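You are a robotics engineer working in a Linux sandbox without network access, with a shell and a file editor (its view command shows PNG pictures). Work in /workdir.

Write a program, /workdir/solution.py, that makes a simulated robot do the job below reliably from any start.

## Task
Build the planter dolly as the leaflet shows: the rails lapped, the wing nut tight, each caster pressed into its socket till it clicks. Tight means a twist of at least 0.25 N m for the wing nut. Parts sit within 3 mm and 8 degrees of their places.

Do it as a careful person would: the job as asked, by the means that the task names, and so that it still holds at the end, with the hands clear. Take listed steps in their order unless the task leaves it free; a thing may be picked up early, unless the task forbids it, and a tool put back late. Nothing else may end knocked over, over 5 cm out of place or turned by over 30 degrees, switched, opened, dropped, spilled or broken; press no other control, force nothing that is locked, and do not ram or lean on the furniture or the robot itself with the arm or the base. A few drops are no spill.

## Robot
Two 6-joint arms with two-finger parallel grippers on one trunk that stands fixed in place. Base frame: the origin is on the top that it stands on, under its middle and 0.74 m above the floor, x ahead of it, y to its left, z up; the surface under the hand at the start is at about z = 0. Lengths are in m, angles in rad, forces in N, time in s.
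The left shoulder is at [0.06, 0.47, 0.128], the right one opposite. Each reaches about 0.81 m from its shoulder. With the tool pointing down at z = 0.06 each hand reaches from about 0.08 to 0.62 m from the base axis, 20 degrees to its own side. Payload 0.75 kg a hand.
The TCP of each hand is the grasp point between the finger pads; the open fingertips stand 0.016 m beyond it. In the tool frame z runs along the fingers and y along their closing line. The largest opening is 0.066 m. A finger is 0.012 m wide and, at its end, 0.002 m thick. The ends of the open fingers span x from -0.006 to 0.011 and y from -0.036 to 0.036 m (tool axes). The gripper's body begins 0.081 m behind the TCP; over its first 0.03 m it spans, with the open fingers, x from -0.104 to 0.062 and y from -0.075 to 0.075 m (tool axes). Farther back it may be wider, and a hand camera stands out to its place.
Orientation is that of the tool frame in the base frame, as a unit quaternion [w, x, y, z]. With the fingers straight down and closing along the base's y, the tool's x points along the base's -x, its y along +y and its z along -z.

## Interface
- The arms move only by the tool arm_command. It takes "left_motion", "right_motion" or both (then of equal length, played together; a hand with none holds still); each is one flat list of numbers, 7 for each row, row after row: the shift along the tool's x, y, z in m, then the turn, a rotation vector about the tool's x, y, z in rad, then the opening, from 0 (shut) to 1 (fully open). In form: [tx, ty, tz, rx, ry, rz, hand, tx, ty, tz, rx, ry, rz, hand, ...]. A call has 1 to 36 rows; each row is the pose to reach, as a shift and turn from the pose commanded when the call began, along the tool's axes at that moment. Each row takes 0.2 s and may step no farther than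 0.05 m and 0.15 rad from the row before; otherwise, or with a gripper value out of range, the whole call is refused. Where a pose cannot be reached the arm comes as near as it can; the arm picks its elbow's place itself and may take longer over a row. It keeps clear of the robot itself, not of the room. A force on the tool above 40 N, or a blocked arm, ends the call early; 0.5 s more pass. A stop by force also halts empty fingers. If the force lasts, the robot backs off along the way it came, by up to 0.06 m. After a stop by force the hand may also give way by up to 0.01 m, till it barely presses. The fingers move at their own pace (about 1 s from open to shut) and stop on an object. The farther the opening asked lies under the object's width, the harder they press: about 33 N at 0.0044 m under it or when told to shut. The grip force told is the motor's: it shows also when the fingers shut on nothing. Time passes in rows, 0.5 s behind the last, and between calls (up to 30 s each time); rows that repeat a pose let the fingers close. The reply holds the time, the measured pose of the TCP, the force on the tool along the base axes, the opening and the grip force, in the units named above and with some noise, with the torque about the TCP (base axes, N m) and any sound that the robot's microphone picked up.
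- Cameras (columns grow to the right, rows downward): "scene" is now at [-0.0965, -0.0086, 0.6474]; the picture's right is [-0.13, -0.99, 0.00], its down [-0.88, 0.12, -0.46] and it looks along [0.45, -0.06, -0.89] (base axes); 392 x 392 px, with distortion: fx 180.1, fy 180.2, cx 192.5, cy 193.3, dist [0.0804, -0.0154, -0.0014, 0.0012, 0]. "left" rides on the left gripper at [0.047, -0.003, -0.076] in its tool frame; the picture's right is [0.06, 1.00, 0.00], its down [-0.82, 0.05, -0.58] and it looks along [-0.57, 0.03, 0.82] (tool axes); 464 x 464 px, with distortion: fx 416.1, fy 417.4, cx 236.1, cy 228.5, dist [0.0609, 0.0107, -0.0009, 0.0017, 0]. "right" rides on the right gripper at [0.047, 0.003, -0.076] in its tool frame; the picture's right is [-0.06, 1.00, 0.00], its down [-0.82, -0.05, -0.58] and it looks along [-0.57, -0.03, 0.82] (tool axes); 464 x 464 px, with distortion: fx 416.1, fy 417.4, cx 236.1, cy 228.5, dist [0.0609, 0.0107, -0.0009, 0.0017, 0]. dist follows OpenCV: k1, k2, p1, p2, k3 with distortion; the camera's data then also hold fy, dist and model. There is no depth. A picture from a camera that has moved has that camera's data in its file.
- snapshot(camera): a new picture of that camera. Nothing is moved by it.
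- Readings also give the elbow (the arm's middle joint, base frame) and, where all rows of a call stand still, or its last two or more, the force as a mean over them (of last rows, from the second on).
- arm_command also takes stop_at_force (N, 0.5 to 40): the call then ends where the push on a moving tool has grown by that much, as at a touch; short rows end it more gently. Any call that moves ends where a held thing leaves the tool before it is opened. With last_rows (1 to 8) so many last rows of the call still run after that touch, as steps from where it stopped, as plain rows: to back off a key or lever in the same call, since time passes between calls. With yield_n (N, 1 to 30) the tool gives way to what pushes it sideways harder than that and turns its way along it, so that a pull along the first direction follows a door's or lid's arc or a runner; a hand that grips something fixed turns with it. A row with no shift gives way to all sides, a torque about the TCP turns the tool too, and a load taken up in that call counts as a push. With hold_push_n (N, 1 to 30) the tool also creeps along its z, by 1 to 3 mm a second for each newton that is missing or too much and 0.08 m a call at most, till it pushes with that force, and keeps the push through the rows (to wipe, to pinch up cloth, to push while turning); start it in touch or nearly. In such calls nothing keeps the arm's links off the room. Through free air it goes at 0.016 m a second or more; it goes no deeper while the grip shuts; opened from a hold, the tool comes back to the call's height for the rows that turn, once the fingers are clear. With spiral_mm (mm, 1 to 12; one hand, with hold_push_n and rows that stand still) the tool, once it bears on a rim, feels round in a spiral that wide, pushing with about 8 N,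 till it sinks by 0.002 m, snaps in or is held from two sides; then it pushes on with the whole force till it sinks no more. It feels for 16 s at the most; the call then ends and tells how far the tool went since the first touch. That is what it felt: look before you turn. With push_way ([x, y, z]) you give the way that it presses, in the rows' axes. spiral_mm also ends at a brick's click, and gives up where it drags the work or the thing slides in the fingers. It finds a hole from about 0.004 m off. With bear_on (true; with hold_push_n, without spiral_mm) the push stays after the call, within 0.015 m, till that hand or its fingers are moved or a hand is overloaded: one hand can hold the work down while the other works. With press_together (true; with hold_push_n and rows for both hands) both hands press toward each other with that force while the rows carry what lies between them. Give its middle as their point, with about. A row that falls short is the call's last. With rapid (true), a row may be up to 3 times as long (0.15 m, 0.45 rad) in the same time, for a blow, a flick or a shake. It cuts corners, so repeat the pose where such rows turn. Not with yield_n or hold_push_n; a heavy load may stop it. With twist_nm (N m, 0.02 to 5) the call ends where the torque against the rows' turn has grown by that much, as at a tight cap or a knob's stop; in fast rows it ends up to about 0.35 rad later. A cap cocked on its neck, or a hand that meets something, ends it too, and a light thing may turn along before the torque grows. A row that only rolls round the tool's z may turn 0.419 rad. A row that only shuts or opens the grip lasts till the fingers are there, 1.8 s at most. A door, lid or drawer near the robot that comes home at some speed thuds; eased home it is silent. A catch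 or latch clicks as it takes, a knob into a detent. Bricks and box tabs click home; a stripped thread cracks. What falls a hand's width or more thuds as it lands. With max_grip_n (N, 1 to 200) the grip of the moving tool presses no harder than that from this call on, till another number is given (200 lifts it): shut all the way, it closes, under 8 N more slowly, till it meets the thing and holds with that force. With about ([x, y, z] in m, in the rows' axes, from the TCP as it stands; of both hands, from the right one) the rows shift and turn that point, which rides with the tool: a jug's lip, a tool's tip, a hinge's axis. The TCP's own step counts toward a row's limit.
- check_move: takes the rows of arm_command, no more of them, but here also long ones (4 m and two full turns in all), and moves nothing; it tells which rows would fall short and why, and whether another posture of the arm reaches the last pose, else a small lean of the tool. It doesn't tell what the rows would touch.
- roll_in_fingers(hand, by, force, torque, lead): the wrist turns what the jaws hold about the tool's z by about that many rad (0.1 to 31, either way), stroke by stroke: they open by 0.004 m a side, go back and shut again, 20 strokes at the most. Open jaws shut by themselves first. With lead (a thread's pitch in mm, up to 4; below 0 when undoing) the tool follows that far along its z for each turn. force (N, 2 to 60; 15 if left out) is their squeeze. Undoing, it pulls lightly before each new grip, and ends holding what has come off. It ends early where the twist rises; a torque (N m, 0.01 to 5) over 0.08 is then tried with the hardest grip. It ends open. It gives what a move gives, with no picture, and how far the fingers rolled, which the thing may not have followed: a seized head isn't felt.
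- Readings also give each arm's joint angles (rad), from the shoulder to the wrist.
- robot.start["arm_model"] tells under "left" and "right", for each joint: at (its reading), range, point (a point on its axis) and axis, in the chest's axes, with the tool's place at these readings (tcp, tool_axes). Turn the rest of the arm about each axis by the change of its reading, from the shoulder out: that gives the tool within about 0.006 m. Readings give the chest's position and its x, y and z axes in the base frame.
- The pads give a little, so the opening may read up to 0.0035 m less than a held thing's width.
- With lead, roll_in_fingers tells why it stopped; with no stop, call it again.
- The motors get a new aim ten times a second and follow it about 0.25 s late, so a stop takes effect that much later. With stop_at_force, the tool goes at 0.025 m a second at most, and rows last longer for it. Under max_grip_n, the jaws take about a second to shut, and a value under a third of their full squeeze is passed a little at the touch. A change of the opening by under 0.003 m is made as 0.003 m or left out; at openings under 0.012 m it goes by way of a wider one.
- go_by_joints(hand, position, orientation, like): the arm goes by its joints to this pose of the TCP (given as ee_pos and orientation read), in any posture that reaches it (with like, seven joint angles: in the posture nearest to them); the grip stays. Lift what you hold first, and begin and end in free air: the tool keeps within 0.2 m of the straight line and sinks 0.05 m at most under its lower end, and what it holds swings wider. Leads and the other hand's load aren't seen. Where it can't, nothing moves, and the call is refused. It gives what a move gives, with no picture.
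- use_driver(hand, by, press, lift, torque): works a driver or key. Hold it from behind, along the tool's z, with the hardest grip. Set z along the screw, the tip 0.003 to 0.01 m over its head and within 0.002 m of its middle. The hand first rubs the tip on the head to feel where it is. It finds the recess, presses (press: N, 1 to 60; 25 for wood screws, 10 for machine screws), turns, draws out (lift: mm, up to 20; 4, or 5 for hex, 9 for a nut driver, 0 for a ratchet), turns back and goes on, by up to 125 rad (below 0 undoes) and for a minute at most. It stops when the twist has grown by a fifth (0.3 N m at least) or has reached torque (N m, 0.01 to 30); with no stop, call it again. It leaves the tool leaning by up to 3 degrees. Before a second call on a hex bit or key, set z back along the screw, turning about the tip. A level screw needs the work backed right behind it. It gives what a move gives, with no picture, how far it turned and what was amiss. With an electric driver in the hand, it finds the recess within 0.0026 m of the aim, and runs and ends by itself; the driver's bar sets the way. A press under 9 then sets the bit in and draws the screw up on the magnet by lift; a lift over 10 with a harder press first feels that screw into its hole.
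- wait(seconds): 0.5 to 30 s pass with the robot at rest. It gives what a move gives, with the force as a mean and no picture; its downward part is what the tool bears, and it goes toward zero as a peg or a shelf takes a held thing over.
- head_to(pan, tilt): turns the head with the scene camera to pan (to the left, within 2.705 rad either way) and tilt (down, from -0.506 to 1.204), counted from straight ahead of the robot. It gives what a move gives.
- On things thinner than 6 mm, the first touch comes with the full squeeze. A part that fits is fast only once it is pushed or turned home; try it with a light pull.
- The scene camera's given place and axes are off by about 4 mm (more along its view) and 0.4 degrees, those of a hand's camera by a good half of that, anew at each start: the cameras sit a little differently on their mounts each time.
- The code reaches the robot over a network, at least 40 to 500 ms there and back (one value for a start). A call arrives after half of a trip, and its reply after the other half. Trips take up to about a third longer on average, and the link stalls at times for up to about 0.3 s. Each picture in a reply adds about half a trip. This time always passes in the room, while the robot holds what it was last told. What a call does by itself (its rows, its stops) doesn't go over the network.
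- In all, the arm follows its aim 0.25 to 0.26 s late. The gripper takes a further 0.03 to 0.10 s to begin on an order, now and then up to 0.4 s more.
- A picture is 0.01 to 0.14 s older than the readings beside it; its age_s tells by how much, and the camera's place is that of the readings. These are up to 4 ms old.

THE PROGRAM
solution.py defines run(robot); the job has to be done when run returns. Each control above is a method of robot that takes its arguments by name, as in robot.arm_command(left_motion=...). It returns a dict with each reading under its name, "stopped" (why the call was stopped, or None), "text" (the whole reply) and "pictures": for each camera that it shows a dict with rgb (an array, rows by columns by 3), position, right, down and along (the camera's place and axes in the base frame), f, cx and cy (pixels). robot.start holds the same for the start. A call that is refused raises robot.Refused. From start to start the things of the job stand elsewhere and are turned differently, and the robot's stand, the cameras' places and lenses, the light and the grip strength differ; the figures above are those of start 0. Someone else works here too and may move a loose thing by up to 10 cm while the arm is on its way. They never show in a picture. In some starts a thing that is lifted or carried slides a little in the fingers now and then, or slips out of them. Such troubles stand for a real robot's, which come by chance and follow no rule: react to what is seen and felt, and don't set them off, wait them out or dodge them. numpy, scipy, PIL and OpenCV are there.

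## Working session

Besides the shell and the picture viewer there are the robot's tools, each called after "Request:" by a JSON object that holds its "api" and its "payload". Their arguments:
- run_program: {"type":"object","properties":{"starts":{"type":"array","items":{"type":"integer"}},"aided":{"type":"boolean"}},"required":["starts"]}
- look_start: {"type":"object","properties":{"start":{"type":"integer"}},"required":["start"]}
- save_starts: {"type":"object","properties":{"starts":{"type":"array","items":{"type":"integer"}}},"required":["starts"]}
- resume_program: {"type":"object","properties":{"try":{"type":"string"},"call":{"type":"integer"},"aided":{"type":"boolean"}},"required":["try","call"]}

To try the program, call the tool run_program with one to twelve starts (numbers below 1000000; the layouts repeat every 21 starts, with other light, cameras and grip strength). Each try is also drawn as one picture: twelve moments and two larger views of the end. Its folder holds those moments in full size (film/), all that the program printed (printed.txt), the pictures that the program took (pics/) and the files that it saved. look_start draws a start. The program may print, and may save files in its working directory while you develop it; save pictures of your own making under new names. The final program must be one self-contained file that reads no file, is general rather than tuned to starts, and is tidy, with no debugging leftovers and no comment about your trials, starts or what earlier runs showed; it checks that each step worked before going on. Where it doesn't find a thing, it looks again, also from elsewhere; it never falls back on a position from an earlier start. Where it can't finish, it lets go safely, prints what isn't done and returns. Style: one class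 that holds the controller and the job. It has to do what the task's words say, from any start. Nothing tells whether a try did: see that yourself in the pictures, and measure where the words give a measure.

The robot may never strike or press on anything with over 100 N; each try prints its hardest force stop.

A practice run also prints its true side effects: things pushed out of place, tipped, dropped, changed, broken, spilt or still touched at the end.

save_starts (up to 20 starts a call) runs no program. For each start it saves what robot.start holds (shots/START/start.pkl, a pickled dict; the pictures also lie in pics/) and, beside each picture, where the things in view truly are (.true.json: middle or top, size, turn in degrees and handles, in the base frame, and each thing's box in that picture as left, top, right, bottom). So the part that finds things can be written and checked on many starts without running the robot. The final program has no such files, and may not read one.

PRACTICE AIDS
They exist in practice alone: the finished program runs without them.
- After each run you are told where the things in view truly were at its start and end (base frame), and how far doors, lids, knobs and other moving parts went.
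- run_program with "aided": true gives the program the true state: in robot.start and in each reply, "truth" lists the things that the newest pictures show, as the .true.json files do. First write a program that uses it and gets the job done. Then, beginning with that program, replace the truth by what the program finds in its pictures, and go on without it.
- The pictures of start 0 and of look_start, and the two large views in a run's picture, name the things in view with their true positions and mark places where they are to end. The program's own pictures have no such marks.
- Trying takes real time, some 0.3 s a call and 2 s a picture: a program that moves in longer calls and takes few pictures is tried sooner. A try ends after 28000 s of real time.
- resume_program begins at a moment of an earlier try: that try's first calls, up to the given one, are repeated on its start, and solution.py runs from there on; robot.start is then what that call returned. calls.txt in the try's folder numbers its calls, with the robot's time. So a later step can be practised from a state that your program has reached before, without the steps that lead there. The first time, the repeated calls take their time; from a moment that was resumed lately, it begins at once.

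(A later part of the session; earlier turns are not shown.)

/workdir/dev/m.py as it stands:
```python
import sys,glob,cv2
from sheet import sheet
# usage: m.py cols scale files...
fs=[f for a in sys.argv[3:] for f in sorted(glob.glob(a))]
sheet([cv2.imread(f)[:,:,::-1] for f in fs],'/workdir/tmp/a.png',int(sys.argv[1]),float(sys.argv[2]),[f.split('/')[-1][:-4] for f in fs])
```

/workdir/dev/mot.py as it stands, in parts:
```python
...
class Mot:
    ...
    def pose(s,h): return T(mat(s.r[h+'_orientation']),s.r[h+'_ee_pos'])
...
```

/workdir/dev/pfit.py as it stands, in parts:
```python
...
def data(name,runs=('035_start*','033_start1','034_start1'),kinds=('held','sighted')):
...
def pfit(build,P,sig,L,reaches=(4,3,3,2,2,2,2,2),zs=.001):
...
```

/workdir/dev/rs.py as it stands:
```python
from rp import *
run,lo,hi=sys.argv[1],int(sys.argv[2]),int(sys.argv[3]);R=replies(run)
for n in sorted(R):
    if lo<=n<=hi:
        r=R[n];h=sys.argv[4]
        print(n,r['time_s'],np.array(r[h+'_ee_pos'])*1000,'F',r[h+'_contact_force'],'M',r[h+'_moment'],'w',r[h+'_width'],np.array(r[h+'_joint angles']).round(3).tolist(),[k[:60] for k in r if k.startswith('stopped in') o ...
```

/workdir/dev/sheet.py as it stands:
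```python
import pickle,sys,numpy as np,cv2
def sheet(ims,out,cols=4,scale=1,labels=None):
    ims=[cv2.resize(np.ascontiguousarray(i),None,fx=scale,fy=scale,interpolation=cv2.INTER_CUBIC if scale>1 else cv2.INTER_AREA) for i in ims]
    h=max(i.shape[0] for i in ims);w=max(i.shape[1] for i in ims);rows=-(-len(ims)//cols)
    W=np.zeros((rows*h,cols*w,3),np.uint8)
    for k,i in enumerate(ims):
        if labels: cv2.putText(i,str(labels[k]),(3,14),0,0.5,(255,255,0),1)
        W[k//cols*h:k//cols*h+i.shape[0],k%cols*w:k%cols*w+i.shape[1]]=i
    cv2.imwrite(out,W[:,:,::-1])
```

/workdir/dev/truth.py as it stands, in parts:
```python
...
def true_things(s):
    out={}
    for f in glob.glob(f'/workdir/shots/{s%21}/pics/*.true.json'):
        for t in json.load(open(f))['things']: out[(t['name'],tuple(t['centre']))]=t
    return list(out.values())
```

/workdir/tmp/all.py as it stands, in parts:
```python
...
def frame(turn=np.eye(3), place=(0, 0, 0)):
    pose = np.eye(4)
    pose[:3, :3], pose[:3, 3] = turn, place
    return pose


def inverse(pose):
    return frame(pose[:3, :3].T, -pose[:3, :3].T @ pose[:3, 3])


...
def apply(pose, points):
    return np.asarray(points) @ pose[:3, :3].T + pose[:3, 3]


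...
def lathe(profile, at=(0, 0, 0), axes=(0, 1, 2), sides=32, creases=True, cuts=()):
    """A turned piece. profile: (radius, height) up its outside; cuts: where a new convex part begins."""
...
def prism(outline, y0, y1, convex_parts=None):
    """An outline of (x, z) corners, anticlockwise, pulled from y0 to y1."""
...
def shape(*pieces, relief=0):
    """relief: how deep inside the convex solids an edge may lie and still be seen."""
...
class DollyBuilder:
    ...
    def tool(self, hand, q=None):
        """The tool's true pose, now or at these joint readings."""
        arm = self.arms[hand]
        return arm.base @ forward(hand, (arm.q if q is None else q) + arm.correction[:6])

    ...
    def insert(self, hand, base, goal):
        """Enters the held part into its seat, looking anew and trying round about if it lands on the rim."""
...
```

```bash
cd /workdir; awk '/^#(2[2-5][0-9]|26[0-2]) /' runs/037_start3/detail.txt | grep -v -E 'settle' | cut -c1-130 | tail -22; grep -h -E 'held wing|down' runs/037_start[12467]/detail.txt | grep -A1 -B1 'held wing' | cut -c1-120 | head -50; python3 dev/m.py 4 0.42 runs/037_start3/v260_held.jpg runs/037_start3/v268_sighted.jpg runs/037_start3/v275_held.jpg runs/037_start3/v275_sighted.jpg
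```

```text
#225 feed [ 0.9  -0.74 -1.38] [ 4.5 -9.1  0.1] 2.133
#226 feed [-0.33  0.64 -2.76] [ 3.1 -5.9 -0.1] 0
#227 feed [ -0.82   2.28 -13.87] [-4.8 13.1  2.2] 0
#228 feed [ -0.9    2.18 -19.1 ] [ 0.2 -0.3  1. ] 0
#229 feed [ -0.98   2.57 -22.04] [ 0.9 -1.7  1.4] 0
#230 feed [ -1.08   2.57 -25.34] [ 0.8 -1.1  3.5] 0
#231 feed [ -1.01   1.95 -26.77] [ 1.6 -2.8  3.8] 1.235
#232 insert cross rail 0 0 26.765 0.683
#234 CK  t=438
#236 sighted cross rail score 0.64/0.38 seen 186 0.987 [[0.8 2.5 1.4] mm [0.4 0.1 0.7] deg]
#241 feed [ 0.01  0.78 11.19] [-4.2 11.2 -0.4] 0
#242 feed [0.07 0.75 8.21] [-4.5 11.  -0.1] 0
#243 feed [ 0.53 -0.4   5.61] [-4.3  7.7  1.5] 0
#244 feed [0.63 0.19 2.29] [-3.6  8.8  1.5] 0
#245 feed [ 0.97 -1.18  1.97] [-3.6 13.3  3.4] 2.678
#246 feed [ 0.98 -1.3   1.97] [-2.9  8.   5.4] 5.644
#247 feed [ 0.96 -1.27  1.97] [ 1.3 -3.9 15.9] 8.614
#249 press 7 [-0.5   2.14  2.12] [-2.3  5.8 12.4] False False
#250 CK  t=457
#252 sighted wing nut score 0.52/0.49 seen 135 0.566 [[2.2 2.7 0.1] mm [-0.   0.  -0.4] deg]
#258 shut left [[-0.  -0.1  0.2] mm [ 0.6 -0.   0.2] deg] 39.700
#260 held wing nut score 0.66/0.57 seen 168 [[-1.9  0.2  0.3] mm [-3.4 -0.  -3. ] deg]
#59 down right [[ 0.2 -0.8 -0.2] mm [-0.7  0.  -0.2] deg]
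#111 held wing nut score 0.66/0.60 seen 179 [[-0.9 -0.  -0.5] mm [-0.3  0.7  0.1] deg]
#115 down right [[1.1 0.2 2.8] mm [-0.2  0.1  0.4] deg]
#126 held wing nut score 0.57/0.51 seen 152 [[ 1.1  0.  -2.3] mm [-0.1 -0.8  0. ] deg]
#384 down right [[-0.3  0.5  0.8] mm [0.  0.3 0.4] deg]
--
#61 down right [[ 0.6 -0.8 -0.1] mm [ 0.3  0.2 -0.1] deg]
#226 held wing nut score 0.47/0.43 seen 89 [[-0.9 -0.2 -2.2] mm [-0.2  2.6 -0.1] deg]
#230 down left [[ 0.6  1.7 -0.1] mm [0.3 0.  0.1] deg]
#241 held wing nut score 0.64/0.57 seen 187 [[ 1.  -0.3  3. ] mm [ -0.3 -31.4   2.7] deg]
#245 down left [[0.6 0.7 2. ] mm [ 0.4  0.  -0.2] deg]
#259 held wing nut score 0.51/0.47 seen 161 [[ 3.1 -0.3 -2.8] mm [ 0.1 -0.6 -0.1] deg]
#268 held wing nut score 0.50/0.47 seen 161 [[ 0.1 -0.  -0.1] mm [-0.   0.5 -0. ] deg]
#279 held wing nut score 0.51/0.47 seen 161 [[ 0.  0. -0.] mm [ 0.2  0.1 -0.1] deg]
#288 held wing nut score 0.44/0.37 seen 155 [[-0.1  0.4  0.3] mm [-1.6  1.3 -6.9] deg]
#705 down left [[-1.5 -0.8  0.3] mm [-0.1 -0.2 -0.4] deg]
--
#95 down right [[-0.7  0.8 -0.4] mm [-0.2 -0.3 -0.5] deg]
#173 held wing nut score 0.56/0.53 seen 161 [[ 1.   0.2 -1.6] mm [-0.  -0.6 -1. ] deg]
#177 down right [[ 1.2 -0.8  1.1] mm [0.  0.3 0.2] deg]
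#188 held wing nut score 0.59/0.53 seen 147 [[ 1.6  0.2 -2.1] mm [ 0.1 -0.4  0.1] deg]
#314 down right [[0.5 0.7 0.8] mm [ 0.4 -0.1  0.2] deg]
--
#79 down right [[-0.8  0.1  0.9] mm [ 0.2  0.4 -0.2] deg]
#153 held wing nut score 0.58/0.50 seen 192 [[ 1.   0.1 -2.4] mm [0.5 0.6 0.5] deg]
#157 down right [[0.6 0.1 3. ] mm [-0.4  0.3  0.5] deg]
#171 held wing nut score 0.54/0.48 seen 165 [[ 2.   0.1 -3. ] mm [ 0.4 -0.6  0.2] deg]
#406 down right [[-0.1 -0.   0.6] mm [-0.1  0.  -0.2] deg]
--
#59 down right [[-0.9 -0.1 -0.4] mm [ 0.  -0.2 -0.3] deg]
#70 held wing nut score 0.60/0.54 seen 175 [[ 1.9 -0.1 -0.7] mm [ 0.9 -0.6 -0.1] deg]
#73 down right [[-0.3 -0.3  1.3] mm [-0.3 -0.9  0. ] deg]
--
#374 down left [[ 0.6 -1.4  2.9] mm [-0.4 -0.3  0.4] deg]
#568 held wing nut score 0.55/0.48 seen 159 [[ 0.9 -0.1 -2.2] mm [ 0.2 -0.6 -0.2] deg]
#910 down right [[0.9 0.  0.5] mm [-0.1 -0.2  0.8] deg]
```

View /workdir/tmp/a.png

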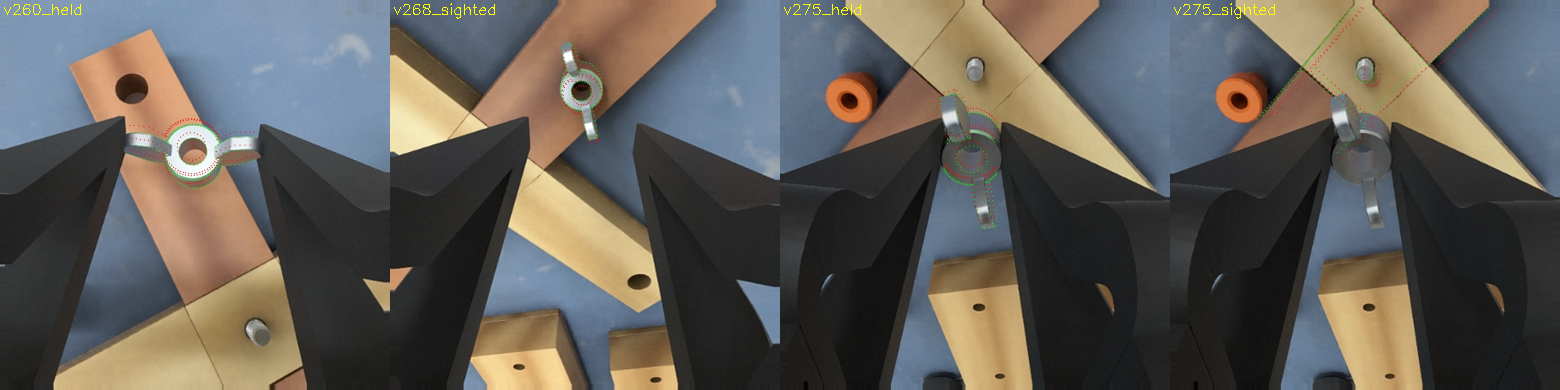

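```bash
cd /workdir; cat dev/truth.py; python3 - <<'E'
import sys;sys.path.insert(0,'dev')
from truth import true_things
for s in (0,3,7):
    for t in true_things(s):
        if t['name'] in('wing nut','bolt rail','cross rail') : print(s,{k:v for k,v in t.items() if 'box' not in k})
E
cat dev/pfit.py
```

```text
import json,glob,numpy as np
def true_things(s):
    out={}
    for f in glob.glob(f'/workdir/shots/{s%21}/pics/*.true.json'):
        for t in json.load(open(f))['things']: out[(t['name'],tuple(t['centre']))]=t
    return list(out.values())
0 {'name': 'bolt rail', 'centre': [0.341, -0.106, 0.02], 'size': [0.3, 0.045, 0.04], 'yaw': 89.0, 'tilt': 0, 'foot_top_z': [0.0, 0.04]}
0 {'name': 'cross rail', 'centre': [0.108, 0.145, 0.013], 'size': [0.3, 0.045, 0.026], 'yaw': -89.0, 'tilt': 0, 'foot_top_z': [0.0, 0.026]}
0 {'name': 'wing nut', 'centre': [0.145, -0.063, 0.009], 'size': [0.041, 0.017, 0.023], 'yaw': 42.0, 'tilt': 90, 'foot_top_z': [0.0, 0.017]}
3 {'name': 'bolt rail', 'centre': [0.409, -0.06, 0.02], 'size': [0.3, 0.045, 0.04], 'yaw': 94.0, 'tilt': 0, 'foot_top_z': [0.0, 0.04]}
3 {'name': 'cross rail', 'centre': [0.438, 0.341, 0.013], 'size': [0.3, 0.045, 0.026], 'yaw': -63.0, 'tilt': 0, 'foot_top_z': [0.0, 0.026]}
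3 {'name': 'wing nut', 'centre': [0.094, 0.211, 0.009], 'size': [0.041, 0.017, 0.023], 'yaw': 108.0, 'tilt': 90, 'foot_top_z': [0.0, 0.017]}
7 {'name': 'bolt rail', 'centre': [0.415, -0.117, 0.02], 'size': [0.3, 0.045, 0.04], 'yaw': -3.0, 'tilt': 0, 'foot_top_z': [0.0, 0.04]}
7 {'name': 'cross rail', 'centre': [0.118, 0.092, 0.013], 'size': [0.3, 0.045, 0.026], 'yaw': 92.0, 'tilt': 0, 'foot_top_z': [0.0, 0.026]}
7 {'name': 'wing nut', 'centre': [0.208, -0.153, 0.009], 'size': [0.041, 0.017, 0.023], 'yaw': -102.0, 'tilt': 90, 'foot_top_z': [0.0, 0.017]}
"""joint fit of shape parameters and poses over saved close views"""
from rp import *
def regrad(v):
    r=undistorted(dict(rgb=v.rgb,f=v.f,cx=v.centre[0],cy=v.centre[1],position=v.pose[:3,3],right=v.pose[:3,0],down=v.pose[:3,1],along=v.pose[:3,2]));v.gx,v.gy=r.gx,r.gy;return v
def data(name,runs=('035_start*','033_start1','034_start1'),kinds=('held','sighted')):
    L=[]
    for run in runs:
      for what in kinds:
        for f in sorted(glob.glob(f'/workdir/runs/{run}/v*_{what}.pkl')):
            v,k,before,found,others,w=undump(f)
            if k.name!=name: continue
            it=thing(k,found)
            L.append(Record(f=f[14:-4],v=regrad(v),pose=found,before=before,held=what=='held',others=[] if what=='held' else neighbours(it,others,.15),w=w))
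    return L
def samples(model,pose,view,others,spacing=3.0):
    seen=inverse(view.pose)@pose;eye=inverse(seen)[:3,3]
    left,right=(np.einsum('ij,ij->i',n,eye-model.start)>0 for n in (model.left,model.right))
    weight=np.where(left!=right,1.0,left*model.crease);idx=np.flatnonzero(weight>0)
    start,end,weight=model.start[idx],model.end[idx],weight[idx]
    steps=np.linalg.norm(project(view,apply(seen,start))-project(view,apply(seen,end)),axis=1)/spacing
    count=np.ceil(steps).clip(1,150).astype(int);edge=np.repeat(np.arange(len(count)),count)
    share=(np.arange(len(edge))-(np.cumsum(count)-count)[edge]+.5)/count[edge]
    points=start[edge]+(end-start)[edge]*share[:,None]
    keep=in_picture(view,apply(seen,points))
    keep[keep]=~hidden(model.solids,eye,points[keep]+unit(eye-points[keep])*model.relief)
    for o in others:
        into=inverse(o.pose)@pose;keep[keep]=~hidden(o.kind.shape.solids,apply(into,eye),apply(into,points[keep]))
    places=apply(seen,points[keep]);along=(end-start)[edge[keep]]@seen[:3,:3].T
    t=unit(along[:,:2]*places[:,2:]-places[:,:2]*along[:,2:])
    return Record(places=places,pixels=project(view,places),normals=np.c_[-t[:,1],t[:,0]],weights=(weight*np.minimum(steps/count,1))[edge[keep]],edge=idx[edge[keep]],share=share[keep],points=points[keep])
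def pfit(build,P,sig,L,reaches=(4,3,3,2,2,2,2,2),zs=.001):
    names=[n for n in P if sig.get(n,sig.get('*'))];P=dict(P);P0=dict(P)
    for reach in reaches:
        m=build(**P);D=[]
        for n in names:
            m2=build(**{**P,n:P[n]+.02});D.append(((m2.start-m.start)/.02,(m2.end-m.end)/.02))
        sg=np.array([sig.get(n,sig.get('*')) for n in names]);H=np.diag(1/sg**2);g=-H@np.array([P[n]-P0[n] for n in names]);keep=[];sc=[]
        for d in L:
            s=samples(m,d.pose,d.v,d.others)
            if len(s.weights)<20: continue
            off,cl=nearest_edges(d.v,s,reach)
            pull=np.c_[s.normals*d.v.f,-(s.normals*(s.pixels-d.v.centre)).sum(1)]/s.places[:,2:]@(inverse(d.pose)@d.v.pose)[:3,:3].T
            A=np.c_[pull,np.cross(s.points-m.middle,pull)]
            B=np.array([((a[s.edge]*(1-s.share[:,None])+b[s.edge]*s.share[:,None])*pull).sum(1) for a,b in D]).T
            w=s.weights*cl/(1+(off/(.35*reach))**2)**2/(.6*reach)**2
            up=d.pose[2,:3];pr=np.diag([1/.004**2]*3+[1/.1**2]*3);r=np.zeros(6)
            if not d.held:
                pr[:3,:3]+=np.outer(up,up)/zs**2;r[:3]=-up*(apply(d.pose,m.middle)-apply(d.before,m.middle))[2]/zs**2
            Haa=A.T@(A*w[:,None])+pr;Hab=A.T@(B*w[:,None]);ga=A.T@(w*off)+r;iH=np.linalg.inv(Haa)
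            H=H+B.T@(B*w[:,None])-Hab.T@iH@Hab;g=g+B.T@(w*off)-Hab.T@iH@ga;keep.append((d,iH,Hab,ga))
            d.score=(s.weights*cl*np.exp(-.5*off**2)).sum()/s.weights.sum();sc.append(d.score)
        st=np.linalg.solve(H,g)*1.3
        for n,x in zip(names,st): P[n]+=x
        for d,iH,Hab,ga in keep:
            c=frame(place=m.middle);d.pose=d.pose@c@from_twist(1.2*iH@(ga-Hab@st/1.3))@inverse(c)
        print(reach,'%.3f'%np.mean(sc),{n:round(float(P[n]),2) for n in names},flush=True)
    return P
def show(model,L,S=5,cols=3,scale=.58,size=(900,800),at=None):
    ims=[]
    for d in L:
        v=d.v;im=cv2.resize(np.uint8(255*(v.rgb/255.)**.75),None,fx=S,fy=S,interpolation=cv2.INTER_CUBIC)
        for p in edge_samples(model,d.pose,v,d.others,4).pixels: cv2.circle(im,tuple(int(round(x)) for x in (p+.5)*S-.5),2 if S>3 else 1,(0,255,0),-1)
        c=(project(v,apply(inverse(v.pose)@d.pose,model.middle if at is None else at))*S).astype(int).clip(0,464*S);im=np.pad(im,((size[0]//2,)*2,(size[1]//2,)*2,(0,0)))
        ims.append(im[c[1]:c[1]+size[0],c[0]:c[0]+size[1]])
    sheet(ims,'/workdir/tmp/a.png',cols,scale,labels=[d.f for d in L])
```

```bash
cd /workdir; cat > dev/f1.py <<'E'
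from pfit import *
def nut(s=1,R=8.8,H=12.45,r=4.25,t=1.85,x1=13.8,z1=5.75,x2=19.7,z2=14.45,x3=20.4,z3=17,x4=18.15,z4=21.1,x5=16.3,z5=22.6,x6=11.1,z6=21.4,x7=6.8,z7=13.55,r0=4.8):
    wing=[(7,3),(x1,z1),(x2,z2),(x3,z3),(x4,z4),(x5,z5),(x6,z6),(x7,z7)]
    return shape(lathe([(0,0),(R,0),(R,H-.5),(R-.5,H),(0,H)]),prism(wing,-t,t),prism([(-x,z) for x,z in wing[::-1]],-t,t),rim((0,0,H),r),rim((0,0,0),r0,(0,0,-1)))
import inspect
P={k:v.default for k,v in inspect.signature(nut).parameters.items() if k!='s'}
L=data('wing nut',('037_start*',),('sighted',))
print(len(L))
L=[d for k,d in enumerate(L) if np.linalg.norm(apply(d.before,NUT.shape.middle)-d.v.pose[:3,3])>0.125]
print(len(L))
P=pfit(nut,P,{'*':.6},L,zs=.0002)
H=data('wing nut',('037_start*',),('held',))
for m in (NUT.shape,nut(**P)):
  out=[]
  for d in H:
    if np.linalg.norm(d.pose[:3,3]-d.before[:3,3])<.0015: continue
    ax=d.v.tool@frame(place=(0,0,.012));f=fit(m,d.pose,[d.v],ax,(.01,.01,.01,.05,.08,.05),(),10)
    o=(inverse(d.v.tool)[:3,:3]@(apply(f.pose,m.middle)-apply(d.before,m.middle)))*1000;out.append(np.r_[o,f.score,d.w*1000])
  print(np.array(out).round(2))
E
python3 dev/f1.py
```

```text
89
16
4 0.476 {'R': 8.95, 'H': 12.64, 'r': 4.31, 't': 1.88, 'x1': 13.84, 'z1': 5.79, 'x2': 19.92, 'z2': 14.36, 'x3': 20.51, 'z3': 16.9, 'x4': 18.44, 'z4': 21.28, 'x5': 16.3, 'z5': 22.76, 'x6': 11.2, 'z6': 21.52, 'x7': 6.85, 'z7': 13.36, 'r0': 4.8}
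3 0.517 {'R': 8.98, 'H': 12.61, 'r': 4.29, 't': 1.89, 'x1': 13.86, 'z1': 5.8, 'x2': 19.86, 'z2': 14.34, 'x3': 20.52, 'z3': 16.75, 'x4': 18.41, 'z4': 21.35, 'x5': 16.25, 'z5': 22.75, 'x6': 11.17, 'z6': 21.5, 'x7': 6.8, 'z7': 13.27, 'r0': 4.8}
3 0.523 {'R': 8.99, 'H': 12.61, 'r': 4.29, 't': 1.89, 'x1': 13.87, 'z1': 5.8, 'x2': 19.87, 'z2': 14.33, 'x3': 20.52, 'z3': 16.72, 'x4': 18.41, 'z4': 21.36, 'x5': 16.23, 'z5': 22.76, 'x6': 11.17, 'z6': 21.49, 'x7': 6.79, 'z7': 13.26, 'r0': 4.8}
2 0.526 {'R': 9.0, 'H': 12.6, 'r': 4.29, 't': 1.89, 'x1': 13.91, 'z1': 5.82, 'x2': 19.87, 'z2': 14.33, 'x3': 20.52, 'z3': 16.66, 'x4': 18.42, 'z4': 21.4, 'x5': 16.21, 'z5': 22.77, 'x6': 11.15, 'z6': 21.49, 'x7': 6.75, 'z7': 13.18, 'r0': 4.8}
2 0.526 {'R': 9.0, 'H': 12.6, 'r': 4.29, 't': 1.9, 'x1': 13.91, 'z1': 5.82, 'x2': 19.87, 'z2': 14.33, 'x3': 20.51, 'z3': 16.62, 'x4': 18.44, 'z4': 21.4, 'x5': 16.2, 'z5': 22.78, 'x6': 11.15, 'z6': 21.49, 'x7': 6.73, 'z7': 13.14, 'r0': 4.8}
2 0.526 {'R': 9.0, 'H': 12.6, 'r': 4.29, 't': 1.9, 'x1': 13.92, 'z1': 5.82, 'x2': 19.88, 'z2': 14.33, 'x3': 20.5, 'z3': 16.6, 'x4': 18.45, 'z4': 21.4, 'x5': 16.19, 'z5': 22.78, 'x6': 11.15, 'z6': 21.49, 'x7': 6.71, 'z7': 13.12, 'r0': 4.8}
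2 0.526 {'R': 9.0, 'H': 12.6, 'r': 4.29, 't': 1.9, 'x1': 13.92, 'z1': 5.83, 'x2': 19.88, 'z2': 14.33, 'x3': 20.49, 'z3': 16.54, 'x4': 18.49, 'z4': 21.38, 'x5': 16.18, 'z5': 22.78, 'x6': 11.15, 'z6': 21.49, 'x7': 6.7, 'z7': 13.1, 'r0': 4.8}
2 0.526 {'R': 9.0, 'H': 12.6, 'r': 4.29, 't': 1.9, 'x1': 13.92, 'z1': 5.83, 'x2': 19.88, 'z2': 14.33, 'x3': 20.48, 'z3': 16.51, 'x4': 18.52, 'z4': 21.37, 'x5': 16.18, 'z5': 22.78, 'x6': 11.15, 'z6': 21.49, 'x7': 6.7, 'z7': 13.09, 'r0': 4.8}
[[ 1.1   0.02 -2.36  0.57 16.8 ]
 [-0.82 -0.17 -2.36  0.47 12.6 ]
 [-1.03 -0.2   4.23  0.65 39.6 ]
 [ 3.13 -0.36 -2.85  0.51 16.6 ]
 [-1.85  0.59  0.23  0.65 39.7 ]
 [ 0.19  0.28 -3.61  0.45 16.7 ]
 [ 2.05 -0.02 -1.92  0.56 16.4 ]
 [ 1.12  0.31 -3.72  0.58 16.7 ]
 [ 1.01  0.09 -1.64  0.56 39.8 ]
 [ 1.58  0.23 -2.1   0.59 16.8 ]
 [ 1.09 -0.01 -2.37  0.58 39.8 ]
 [ 1.96  0.08 -2.98  0.54 16.8 ]
 [ 1.85 -0.15 -0.67  0.6  39.9 ]
 [ 0.97 -0.12 -2.24  0.55 16.8 ]]
[[ 0.3  -0.03 -0.72  0.56 16.8 ]
 [-1.29 -0.18 -1.29  0.5  12.6 ]
 [-1.64 -0.13  5.98  0.66 39.6 ]
 [ 2.46 -0.32 -1.35  0.51 16.6 ]
 [-2.97  0.61  2.2   0.65 39.7 ]
 [-0.71  0.31 -1.9   0.45 16.7 ]
 [ 2.33  0.04 -2.11  0.51 16.4 ]
 [ 0.25  0.33 -2.07  0.58 16.7 ]
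 [ 0.66  0.07 -0.51  0.56 39.8 ]
 [ 0.62  0.17 -0.3   0.58 16.8 ]
 [ 0.19 -0.1  -0.78  0.59 39.8 ]
 [ 1.24 -0.   -1.42  0.54 16.8 ]
 [ 1.49 -0.19  0.54  0.6  39.9 ]
 [ 0.2  -0.16 -0.6   0.55 16.8 ]]
```

```bash
cd /workdir; cat > dev/f2.py <<'E'
from pfit import *
import inspect
def defaults(f): return {k:v.default for k,v in inspect.signature(f).parameters.items()}
def soc(R=12,Hn=18.8,H=31,c=1.4,Rt=11.1,r1=5.95,r2=4.35,h2=29.2,Rn=7.5):
    return shape(lathe([(0,0),(6.5,0),(Rn,.9),(Rn,Hn),(R,Hn),(R,H-c),(Rt,H),(r1,H),(r2,h2),(r2,28)],cuts=(4,)),relief=2.6)
L=data('socket',('037_start*',),('sighted',));L=[d for d in L if fit(SOCKET.shape,d.pose,[d.v],d.pose,(1e-5,)*6,d.others,2).score>.4 and d.before[2,3]<.003];print(len(L))
P=pfit(soc,defaults(soc),{'*':.6},L,(3,3,2,2,2),zs=.0002)
def cas(Rs=3.9,Ls=25.2,Rc=9,Rp=13.6,T=23,Ti=19,Wt=9.5,Wc=6,ax=12,az=35,y0=11.15,y1=12.9,Ra=3.45,La=14.6,Rh=15.1):
    A=(ax,0,az)
    stem=[(0,-Ls),(Rs,-Ls),(Rs,0),(Rc,0),(Rc,4),(Rp,4),(Rp,9),(0,9)]
    fork=[(-11.8,9.2),(13,9.2),(19.2,34),(18.3,37.3),(16.2,39.2),(13.6,41),(11,40.9),(6.7,38.3)]
    tyre=[(0,-Wt),(Ti,-Wt),(T,-Wc),(T,Wc),(Ti,Wt),(0,Wt)]
    axle=[(0,-La),(Ra,-La),(Ra,La),(0,La)]
    return shape(lathe(stem,sides=24,cuts=(3,5)),prism(fork,y0,y1),prism(fork,-y1,-y0),lathe(tyre,A,(1,2,0)),lathe(axle,A,(1,2,0),sides=16),*[rim(np.add(A,(0,10.1*s,0)),Rh,(0,s,0)) for s in(-1,1)])
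L=data('caster',('037_start*',),('sighted',));L=[d for d in L if fit(CASTER.shape,d.pose,[d.v],d.pose,(1e-5,)*6,d.others,2).score>.35 and d.before[2,3]<.02];print(len(L))
P=pfit(cas,defaults(cas),{'*':.6},L,(3,3,2,2,2),zs=.0002)
E
python3 dev/f2.py; for k in socket caster 'cross rail'; do grep -h -B1 "held $k" runs/037_start*/detail.txt >/dev/null; done; python3 - <<'E'
import re,glob,numpy as np
for k in ('socket','caster','cross rail','bolt rail'):
    o=[]
    for f in glob.glob('/workdir/runs/037_start*/detail.txt'):
        fresh=False
        for l in open(f):
            if ' shut ' in l: fresh=True
            if ' held ' in l:
                if fresh and 'held '+k in l: o.append([float(x) for x in re.search(r'\[\[(.*?)\] mm',l)[1].split()])
                fresh=False
    print(k,len(o),np.median(o,0),np.std(o,0).round(1))
E
```

```text
26
3 0.599 {'R': 12.06, 'Hn': 18.79, 'H': 31.27, 'c': 1.52, 'Rt': 11.2, 'r1': 5.97, 'r2': 4.28, 'h2': 29.36, 'Rn': 7.53}
3 0.616 {'R': 12.08, 'Hn': 18.65, 'H': 31.11, 'c': 1.65, 'Rt': 11.32, 'r1': 5.97, 'r2': 4.28, 'h2': 29.09, 'Rn': 7.47}
2 0.620 {'R': 12.03, 'Hn': 18.53, 'H': 30.99, 'c': 1.38, 'Rt': 11.42, 'r1': 5.98, 'r2': 4.29, 'h2': 28.93, 'Rn': 7.37}
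2 0.631 {'R': 12.03, 'Hn': 18.46, 'H': 30.86, 'c': 1.29, 'Rt': 11.51, 'r1': 5.98, 'r2': 4.29, 'h2': 28.8, 'Rn': 7.33}
2 0.638 {'R': 12.03, 'Hn': 18.42, 'H': 30.75, 'c': 1.19, 'Rt': 11.59, 'r1': 5.98, 'r2': 4.29, 'h2': 28.74, 'Rn': 7.3}
27
3 0.473 {'Rs': 3.87, 'Ls': 25.46, 'Rc': 9.08, 'Rp': 13.42, 'T': 22.89, 'Ti': 18.92, 'Wt': 9.47, 'Wc': 5.97, 'ax': 11.97, 'az': 34.95, 'y0': 11.2, 'y1': 12.74, 'Ra': 3.34, 'La': 14.42, 'Rh': 15.06}
3 0.486 {'Rs': 3.86, 'Ls': 25.38, 'Rc': 9.11, 'Rp': 13.42, 'T': 22.9, 'Ti': 18.93, 'Wt': 9.48, 'Wc': 5.99, 'ax': 11.96, 'az': 34.94, 'y0': 11.23, 'y1': 12.74, 'Ra': 3.3, 'La': 14.4, 'Rh': 15.07}
2 0.490 {'Rs': 3.85, 'Ls': 25.33, 'Rc': 9.11, 'Rp': 13.42, 'T': 22.9, 'Ti': 18.93, 'Wt': 9.5, 'Wc': 5.99, 'ax': 11.96, 'az': 34.93, 'y0': 11.24, 'y1': 12.74, 'Ra': 3.27, 'La': 14.39, 'Rh': 15.07}
2 0.493 {'Rs': 3.85, 'Ls': 25.3, 'Rc': 9.11, 'Rp': 13.42, 'T': 22.9, 'Ti': 18.93, 'Wt': 9.51, 'Wc': 6.0, 'ax': 11.97, 'az': 34.93, 'y0': 11.24, 'y1': 12.74, 'Ra': 3.24, 'La': 14.37, 'Rh': 15.07}
2 0.493 {'Rs': 3.85, 'Ls': 25.28, 'Rc': 9.11, 'Rp': 13.42, 'T': 22.89, 'Ti': 18.93, 'Wt': 9.51, 'Wc': 6.0, 'ax': 11.97, 'az': 34.93, 'y0': 11.24, 'y1': 12.74, 'Ra': 3.22, 'La': 14.35, 'Rh': 15.06}
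socket 33 [ 0.  -0.1 -0.3] [1.1 0.2 0.8]
caster 25 [-0.5 -0.1  1. ] [1.1 0.1 1.2]
cross rail 9 [ 0.  -0.2  0.3] [0.7 0.2 0.5]
bolt rail 6 [-0.4   0.    0.15] [0.4 0.1 0.7]
```

```bash
cd /workdir; for s in 6 3 4 1 2 7; do echo == $s; grep -E 'stroke|lapped' runs/037_start$s/detail.txt | tail -$([ $s = 6 -o $s = 3 ] && echo 17 || echo 11) | sed 's/sighted lapped rails score/LR/' | cut -c1-100; done
```

```text
== 6
#231 stroke 2.581 [ 267.79 -139.8    53.5 ] 31.011 0.010 16.800
#235 LR 0.60/0.52 seen 223 0.996 [[-0.7  0.1  1. ] mm [ 0. -0.  0.] deg]
#238 stroke 2.587 [ 267.46 -140.03   51.84] 30.526 0.020 16.800
#242 LR 0.67/0.59 seen 223 0.997 [[0.2 0.1 0.8] mm [ 0. -0.  0.] deg]
#244 stroke 2.588 [ 268.67 -140.06   52.13] 29.974 0.010 16.800
#248 LR 0.63/0.55 seen 223 0.997 [[0.3 0.2 0. ] mm [-0.  -0.   0.1] deg]
#250 stroke 2.586 [ 267.95 -140.63   50.84] 29.362 0.020 16.800
#254 LR 0.64/0.58 seen 217 0.997 [[-0.1  0.2  0.3] mm [-0.  -0.  -0.1] deg]
#258 stroke 2.577 [ 268.15 -140.74   50.95] 28.788 0.030 16.800
#262 LR 0.68/0.62 seen 222 0.998 [[ 0.1 -0.1  0.5] mm [ 0.  -0.   0.1] deg]
#264 stroke 2.589 [ 267.56 -140.16   49.89] 28.322 -0.020 16.800
#268 LR 0.49/0.36 seen 223 0.994 [[-1.   0.5 -0.3] mm [-0.   0.  -1.3] deg]
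#271 stroke 2.570 [ 266.73 -139.94   49.63] 27.605 0.320 16.600
#275 LR 0.04/0.03 seen 239 0.874 [[-0.5  6.   0.1] mm [ 0. -0. -0.] deg]
#331 stroke 1.175 [ 267.83 -140.5    49.55] 27.306 0.370 16.600
#332 stroke 1.199 [ 267.82 -140.57   49.47] 27.301 1.010 16.600
#333 stroke 1.267 [ 267.81 -140.72   49.51] 27.288 1.110 16.600
== 3
#670 LR 0.54/0.44 seen 397 0.999 [[ 0.2 -0.6  0.7] mm [ 0. -0. -0.] deg]
#674 stroke 2.581 [219.31  51.94  55.98] 32.548 0.040 16.700
#678 LR 0.55/0.37 seen 394 0.999 [[-0.3  0.7  1.2] mm [-0.  -0.   0.3] deg]
#680 stroke 2.588 [218.    52.55  54.98] 32.354 -0.020 16.700
#684 LR 0.62/0.47 seen 398 0.999 [[-0.1 -0.3  1.1] mm [-0.  -0.  -0.3] deg]
#686 stroke 2.583 [219.52  52.97  55.33] 31.674 0.020 16.700
#690 LR 0.52/0.45 seen 400 0.999 [[0.6 0.7 0.9] mm [-0. -0.  0.] deg]
#693 stroke 2.585 [219.44  53.65  52.54] 30.959 0.050 16.700
#697 LR 0.50/0.44 seen 403 0.999 [[-0.4  0.5  0.6] mm [0.  0.  0.1] deg]
#700 stroke 2.583 [219.84  53.94  53.24] 30.161 -0.050 16.700
#704 LR 0.53/0.46 seen 397 0.999 [[0.9 0.2 0.9] mm [-0.  -0.   0.1] deg]
#706 stroke 2.583 [219.55  53.52  52.46] 29.678 -0.020 16.700
#710 LR 0.62/0.49 seen 401 0.999 [[-0.2  0.3  1. ] mm [-0.1 -0.  -0. ] deg]
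#713 stroke 2.577 [220.07  54.12  48.75] 29.019 0.140 16.700
#718 LR 0.53/0.42 seen 325 0.989 [[ 0.9 -0.8  1. ] mm [-0.  -0.  -7.6] deg]
#723 stroke 0.804 [224.5   53.8   47.91] 27.306 0.470 16.400
#724 stroke 0.846 [224.38  53.9   47.91] 27.298 0.730 16.400
== 4
#257 stroke 2.592 [161.85 -79.88  51.49] 29.391 0.030 16.800
#261 LR 0.72/0.66 seen 356 0.995 [[-0.3  0.2  0.1] mm [ 0.1  0.  -0. ] deg]
#263 stroke 2.579 [162.32 -80.19  49.  ] 28.818 0.060 16.500
#268 LR 0.68/0.61 seen 349 0.987 [[0.1 0.2 0.3] mm [ 0.   0.  -0.1] deg]
#273 stroke 2.580 [160.68 -80.02  50.13] 28.329 0.010 16.200
#277 LR 0.64/0.55 seen 356 0.991 [[-1.8 -0.5 -0.1] mm [ 0.  -0.   0.2] deg]
#280 stroke 2.584 [160.61 -80.71  47.18] 27.454 0.030 16.500
#285 LR 0.56/0.42 seen 358 0.990 [[-0.4 -0.2  0. ] mm [ 0.  0. -1.] deg]
#287 stroke 0.527 [160.1  -79.28  48.37] 27.304 0.330 16.500
#288 stroke 0.573 [160.32 -79.47  48.29] 27.295 0.600 16.800
#289 stroke 0.639 [160.42 -79.57  48.19] 27.282 0.705 16.800
== 1
#211 stroke 2.587 [ 200.8  -116.03   49.09] 28.280 0.020 16.300
#215 LR 0.60/0.59 seen 388 0.991 [[ 0.2 -0.2 -0.6] mm [ 0.1 -0.   0. ] deg]
#217 stroke 2.582 [ 201.9  -114.73   49.49] 27.540 0.070 16.300
#221 LR 0.68/0.67 seen 365 0.998 [[ 0.1  0.4 -0.4] mm [ 0. -0.  0.] deg]
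#225 stroke 0.370 [ 200.78 -113.92   47.19] 27.302 0.020 16.300
#226 stroke 0.571 [ 200.99 -114.32   46.59] 27.262 -0.030 16.300
#227 stroke 0.764 [ 201.19 -114.52   46.29] 27.224 0.080 16.300
#228 stroke 0.951 [ 201.39 -114.82   46.19] 27.186 0.270 16.400
#229 stroke 1.016 [ 201.39 -114.82   46.19] 27.173 0.360 16.400
#230 stroke 1.084 [ 201.39 -114.92   46.19] 27.160 0.450 16.400
#231 stroke 1.144 [ 201.39 -115.02   46.19] 27.148 0.530 16.500
== 2
#365 LR 0.56/0.45 seen 253 0.994 [[-0.9  1.9 -0.4] mm [ 0.   0.  -1.3] deg]
#371 stroke 2.589 [289.66  71.42  51.31] 29.680 -0.010 16.300
#375 LR 0.57/0.44 seen 228 0.995 [[-0.2  0.4 -0.4] mm [ 0.   0.  -0.1] deg]
#377 stroke 2.586 [289.35  72.23  52.39] 29.051 -0.010 16.300
#381 LR 0.56/0.44 seen 217 0.996 [[ 0.5  0.6 -0.6] mm [ 0.   0.  -0.1] deg]
#383 stroke 2.588 [288.99  71.6   48.67] 28.392 0.000 16.300
#388 LR 0.57/0.44 seen 231 0.993 [[-0.2 -0.7 -0.6] mm [ 0.   0.  -0.2] deg]
#391 stroke 2.570 [290.96  71.79  50.4 ] 27.711 0.320 16.600
#395 LR 0.38/0.22 seen 237 0.988 [[3.3 0.2 0.3] mm [-0.  -0.   4.4] deg]
#398 stroke -0.583 [294.2   69.44  49.27] 27.304 0.480 16.600
#399 stroke -0.527 [294.02  69.41  49.02] 27.293 0.670 16.600
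== 7
#633 LR 0.62/0.53 seen 347 0.995 [[-0.9 -0.9 -0.5] mm [-0.  -0.  -0.5] deg]
#635 stroke 2.587 [211.13 -67.68  52.08] 29.625 -0.060 16.800
#639 LR 0.63/0.55 seen 346 0.996 [[ 0.7  0.3 -0.6] mm [-0.  -0.   0.1] deg]
#645 stroke 2.581 [210.96 -67.78  51.32] 28.875 0.000 16.800
#649 LR 0.63/0.54 seen 350 0.994 [[ 0.1  0.1 -0.4] mm [-0.  -0.  -0.3] deg]
#653 stroke 2.587 [211.24 -67.47  50.5 ] 28.417 -0.020 16.800
#657 LR 0.61/0.50 seen 333 0.994 [[ 0.3  0.  -0.4] mm [-0. -0. -0.] deg]
#661 stroke 2.577 [210.43 -67.87  48.3 ] 27.812 0.020 16.800
#666 LR 0.61/0.54 seen 346 0.997 [[-0.6 -0.5 -0.4] mm [-0. -0.  0.] deg]
#668 stroke 1.664 [211.45 -67.97  49.32] 27.314 0.880 16.500
#669 stroke 1.723 [211.15 -68.07  49.22] 27.302 1.030 16.800
```

```bash
cd /workdir; python3 dev/m.py 4 0.42 runs/037_start3/v909_sighted.jpg runs/037_start7/v1165_sighted.jpg runs/037_start3/v1148_sighted.jpg runs/037_start7/v1025_sighted.jpg runs/037_start7/v1083_sighted.jpg runs/037_start6/v342_sighted.jpg runs/037_start6/v443_sighted.jpg runs/037_start6/v506_sighted.jpg; awk '/^#(88[89]|89[0-9]|90[0-9]) /' runs/037_start3/detail.txt | cut -c1-100;  awk '/^#(114[2-9]|115[0-9]|116[0-9]) /' runs/037_start7/detail.txt | cut -c1-100; python3 dev/rs.py 037_start3 903 909 left
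```

```text
#888 held socket score 0.56/0.52 seen 152 [[-0.3  0.3 -1.8] mm [ 0.   0.  -0.2] deg]
#888 sighted bolt rail score 0.82/0.74 seen 97 0.998 [[1.4 1.1 0.9] mm [ 0.  -0.   0.7] deg]
#892 settle [ 1.4  -1.82  1.05]
#893 settle [ 0.21  0.58 -1.67]
#894 settle [-1.38  1.06 -1.36]
#895 settle [-1.19  0.97 -0.86]
#896 feed [-0.73  1.12  0.06] [-5.4  7.8  0.5] 0
#897 feed [-0.14  0.12  0.47] [-5.4  7.6  1.3] 1.108
#898 feed [ 0.22 -0.32  0.06] [-6.1  8.   4.6] 3.702
#899 feed [-0.57 -0.73 -5.47] [-5.9  6.1  0.6] 0
#900 feed [ 0.59 -2.38 -7.89] [-0.1 -1.2  4. ] 0
#901 feed [  0.47  -2.22 -10.7 ] [ 1.4 -1.3  2.5] 0
#902 feed [  0.65  -2.24 -14.1 ] [ 2.  -1.5  4.1] 0
#903 feed [  0.37  -1.85 -16.19] [ 1.7 -1.3  4.4] 0.913
#904 feed [  0.6   -2.07 -16.29] [ 0.9 -1.1 13.8] 3.811
#905 insert socket 0 0 16.289 0.948
#907 CK  t=1506
#909 sighted socket score 0.19/0.16 seen 145 0.994 [[ 1.8 -5.5  1.1] mm [ 0.1 -0.1 -0.1] deg]
#1142 held caster score 0.53/0.51 seen 372 [[-1.1 -0.2  1. ] mm [-1.  -0.3 -0.2] deg]
#1142 sighted socket score 0.55/0.52 seen 107 0.991 [[-0.3 -1.1  0.2] mm [ 0. -0.  0.] deg]
#1146 settle [-1.13 -0.32 -1.24]
#1147 settle [-0.83 -0.25 -1.14]
#1148 settle [-0.47 -0.09 -0.44]
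#1149 feed [-0.67  0.2   1.49] [-4.6 -2.6  0. ] 0.924
#1150 feed [-1.48 -0.04 -1.98] [-5.9 -4.1 -0.4] 0
#1151 feed [-1.26  0.01 -2.3 ] [-5.9 -3.2  0.2] 0.375
#1152 feed [ 0.4   0.17 -3.1 ] [-6.1 -2.9  0.2] 0
#1153 feed [ 0.7   0.25 -6.37] [-7.4 -4.  -1.5] 0
#1154 feed [ 2.12  0.97 -8.67] [ 0.1 -0.5  4. ] 0
#1155 feed [  1.66   0.97 -11.87] [1.1 1.3 2.5] 0
#1156 feed [  1.9    1.   -14.93] [1.6 0.2 3.5] 0
#1157 feed [  1.7    0.75 -17.88] [0.6 0.4 2.6] 0
#1158 feed [  1.86   0.86 -20.23] [0.9 0.3 4.1] 0
#1159 feed [  2.12   1.19 -23.15] [-0.6 -0.4  4.6] 0
#1160 feed [  2.01   1.65 -23.61] [ 0.1 -1.7  9.8] 2.541
#1161 insert caster 0 0 23.614 0.186
#1163 CK  t=1947
#1165 sighted caster score 0.23/0.20 seen 184 0.985 [[1.4 3.5 1.3] mm [ 0.  -0.   1.3] deg]
#1167 END t=1956 cpu=127
903 1502.5 [326.1 142.7  41.6] F [1.7, -1.3, 4.4] M [0.16, 0.16, 0.04] w 0.022 [0.916, 0.372, 0.0, 1.703, -0.066, 1.094, 1.599] [] 
904 1503.4 [326.3 142.5  41.5] F [0.9, -1.1, 13.8] M [0.13, 0.21, 0.01] w 0.022 [0.916, 0.372, 0.0, 1.703, -0.066, 1.093, 1.599] [] 
905 1504.2 [326.3 142.4  41.5] F [-0.8, 0.2, 6.8] M [-0.32, -0.15, 0.01] w 0.022 [0.916, 0.372, 0.0, 1.703, -0.066, 1.093, 1.599] [] 
906 1505.2 [325.5 143.5  42. ] F [-2.2, 2.7, 9.0] M [-0.23, -0.11, -0.01] w 0.0353 [0.916, 0.37, 0.0, 1.703, -0.066, 1.1, 1.599] [] 
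907 1506.4 [325.7 143.9  84.2] F [-0.3, 0.0, -6.3] M [-0.17, -0.13, -0.01] w 0.036 [0.916, 0.312, 0.0, 1.641, -0.066, 1.223, 1.595] [] 
908 1508.0 [327.3 141.7  99.1] F [6.9, -9.1, -0.4] M [0.15, 0.07, 0.01] w 0.04 [0.915, 0.274, 0.0, 1.644, -0.061, 1.21, 1.094] [] 
```

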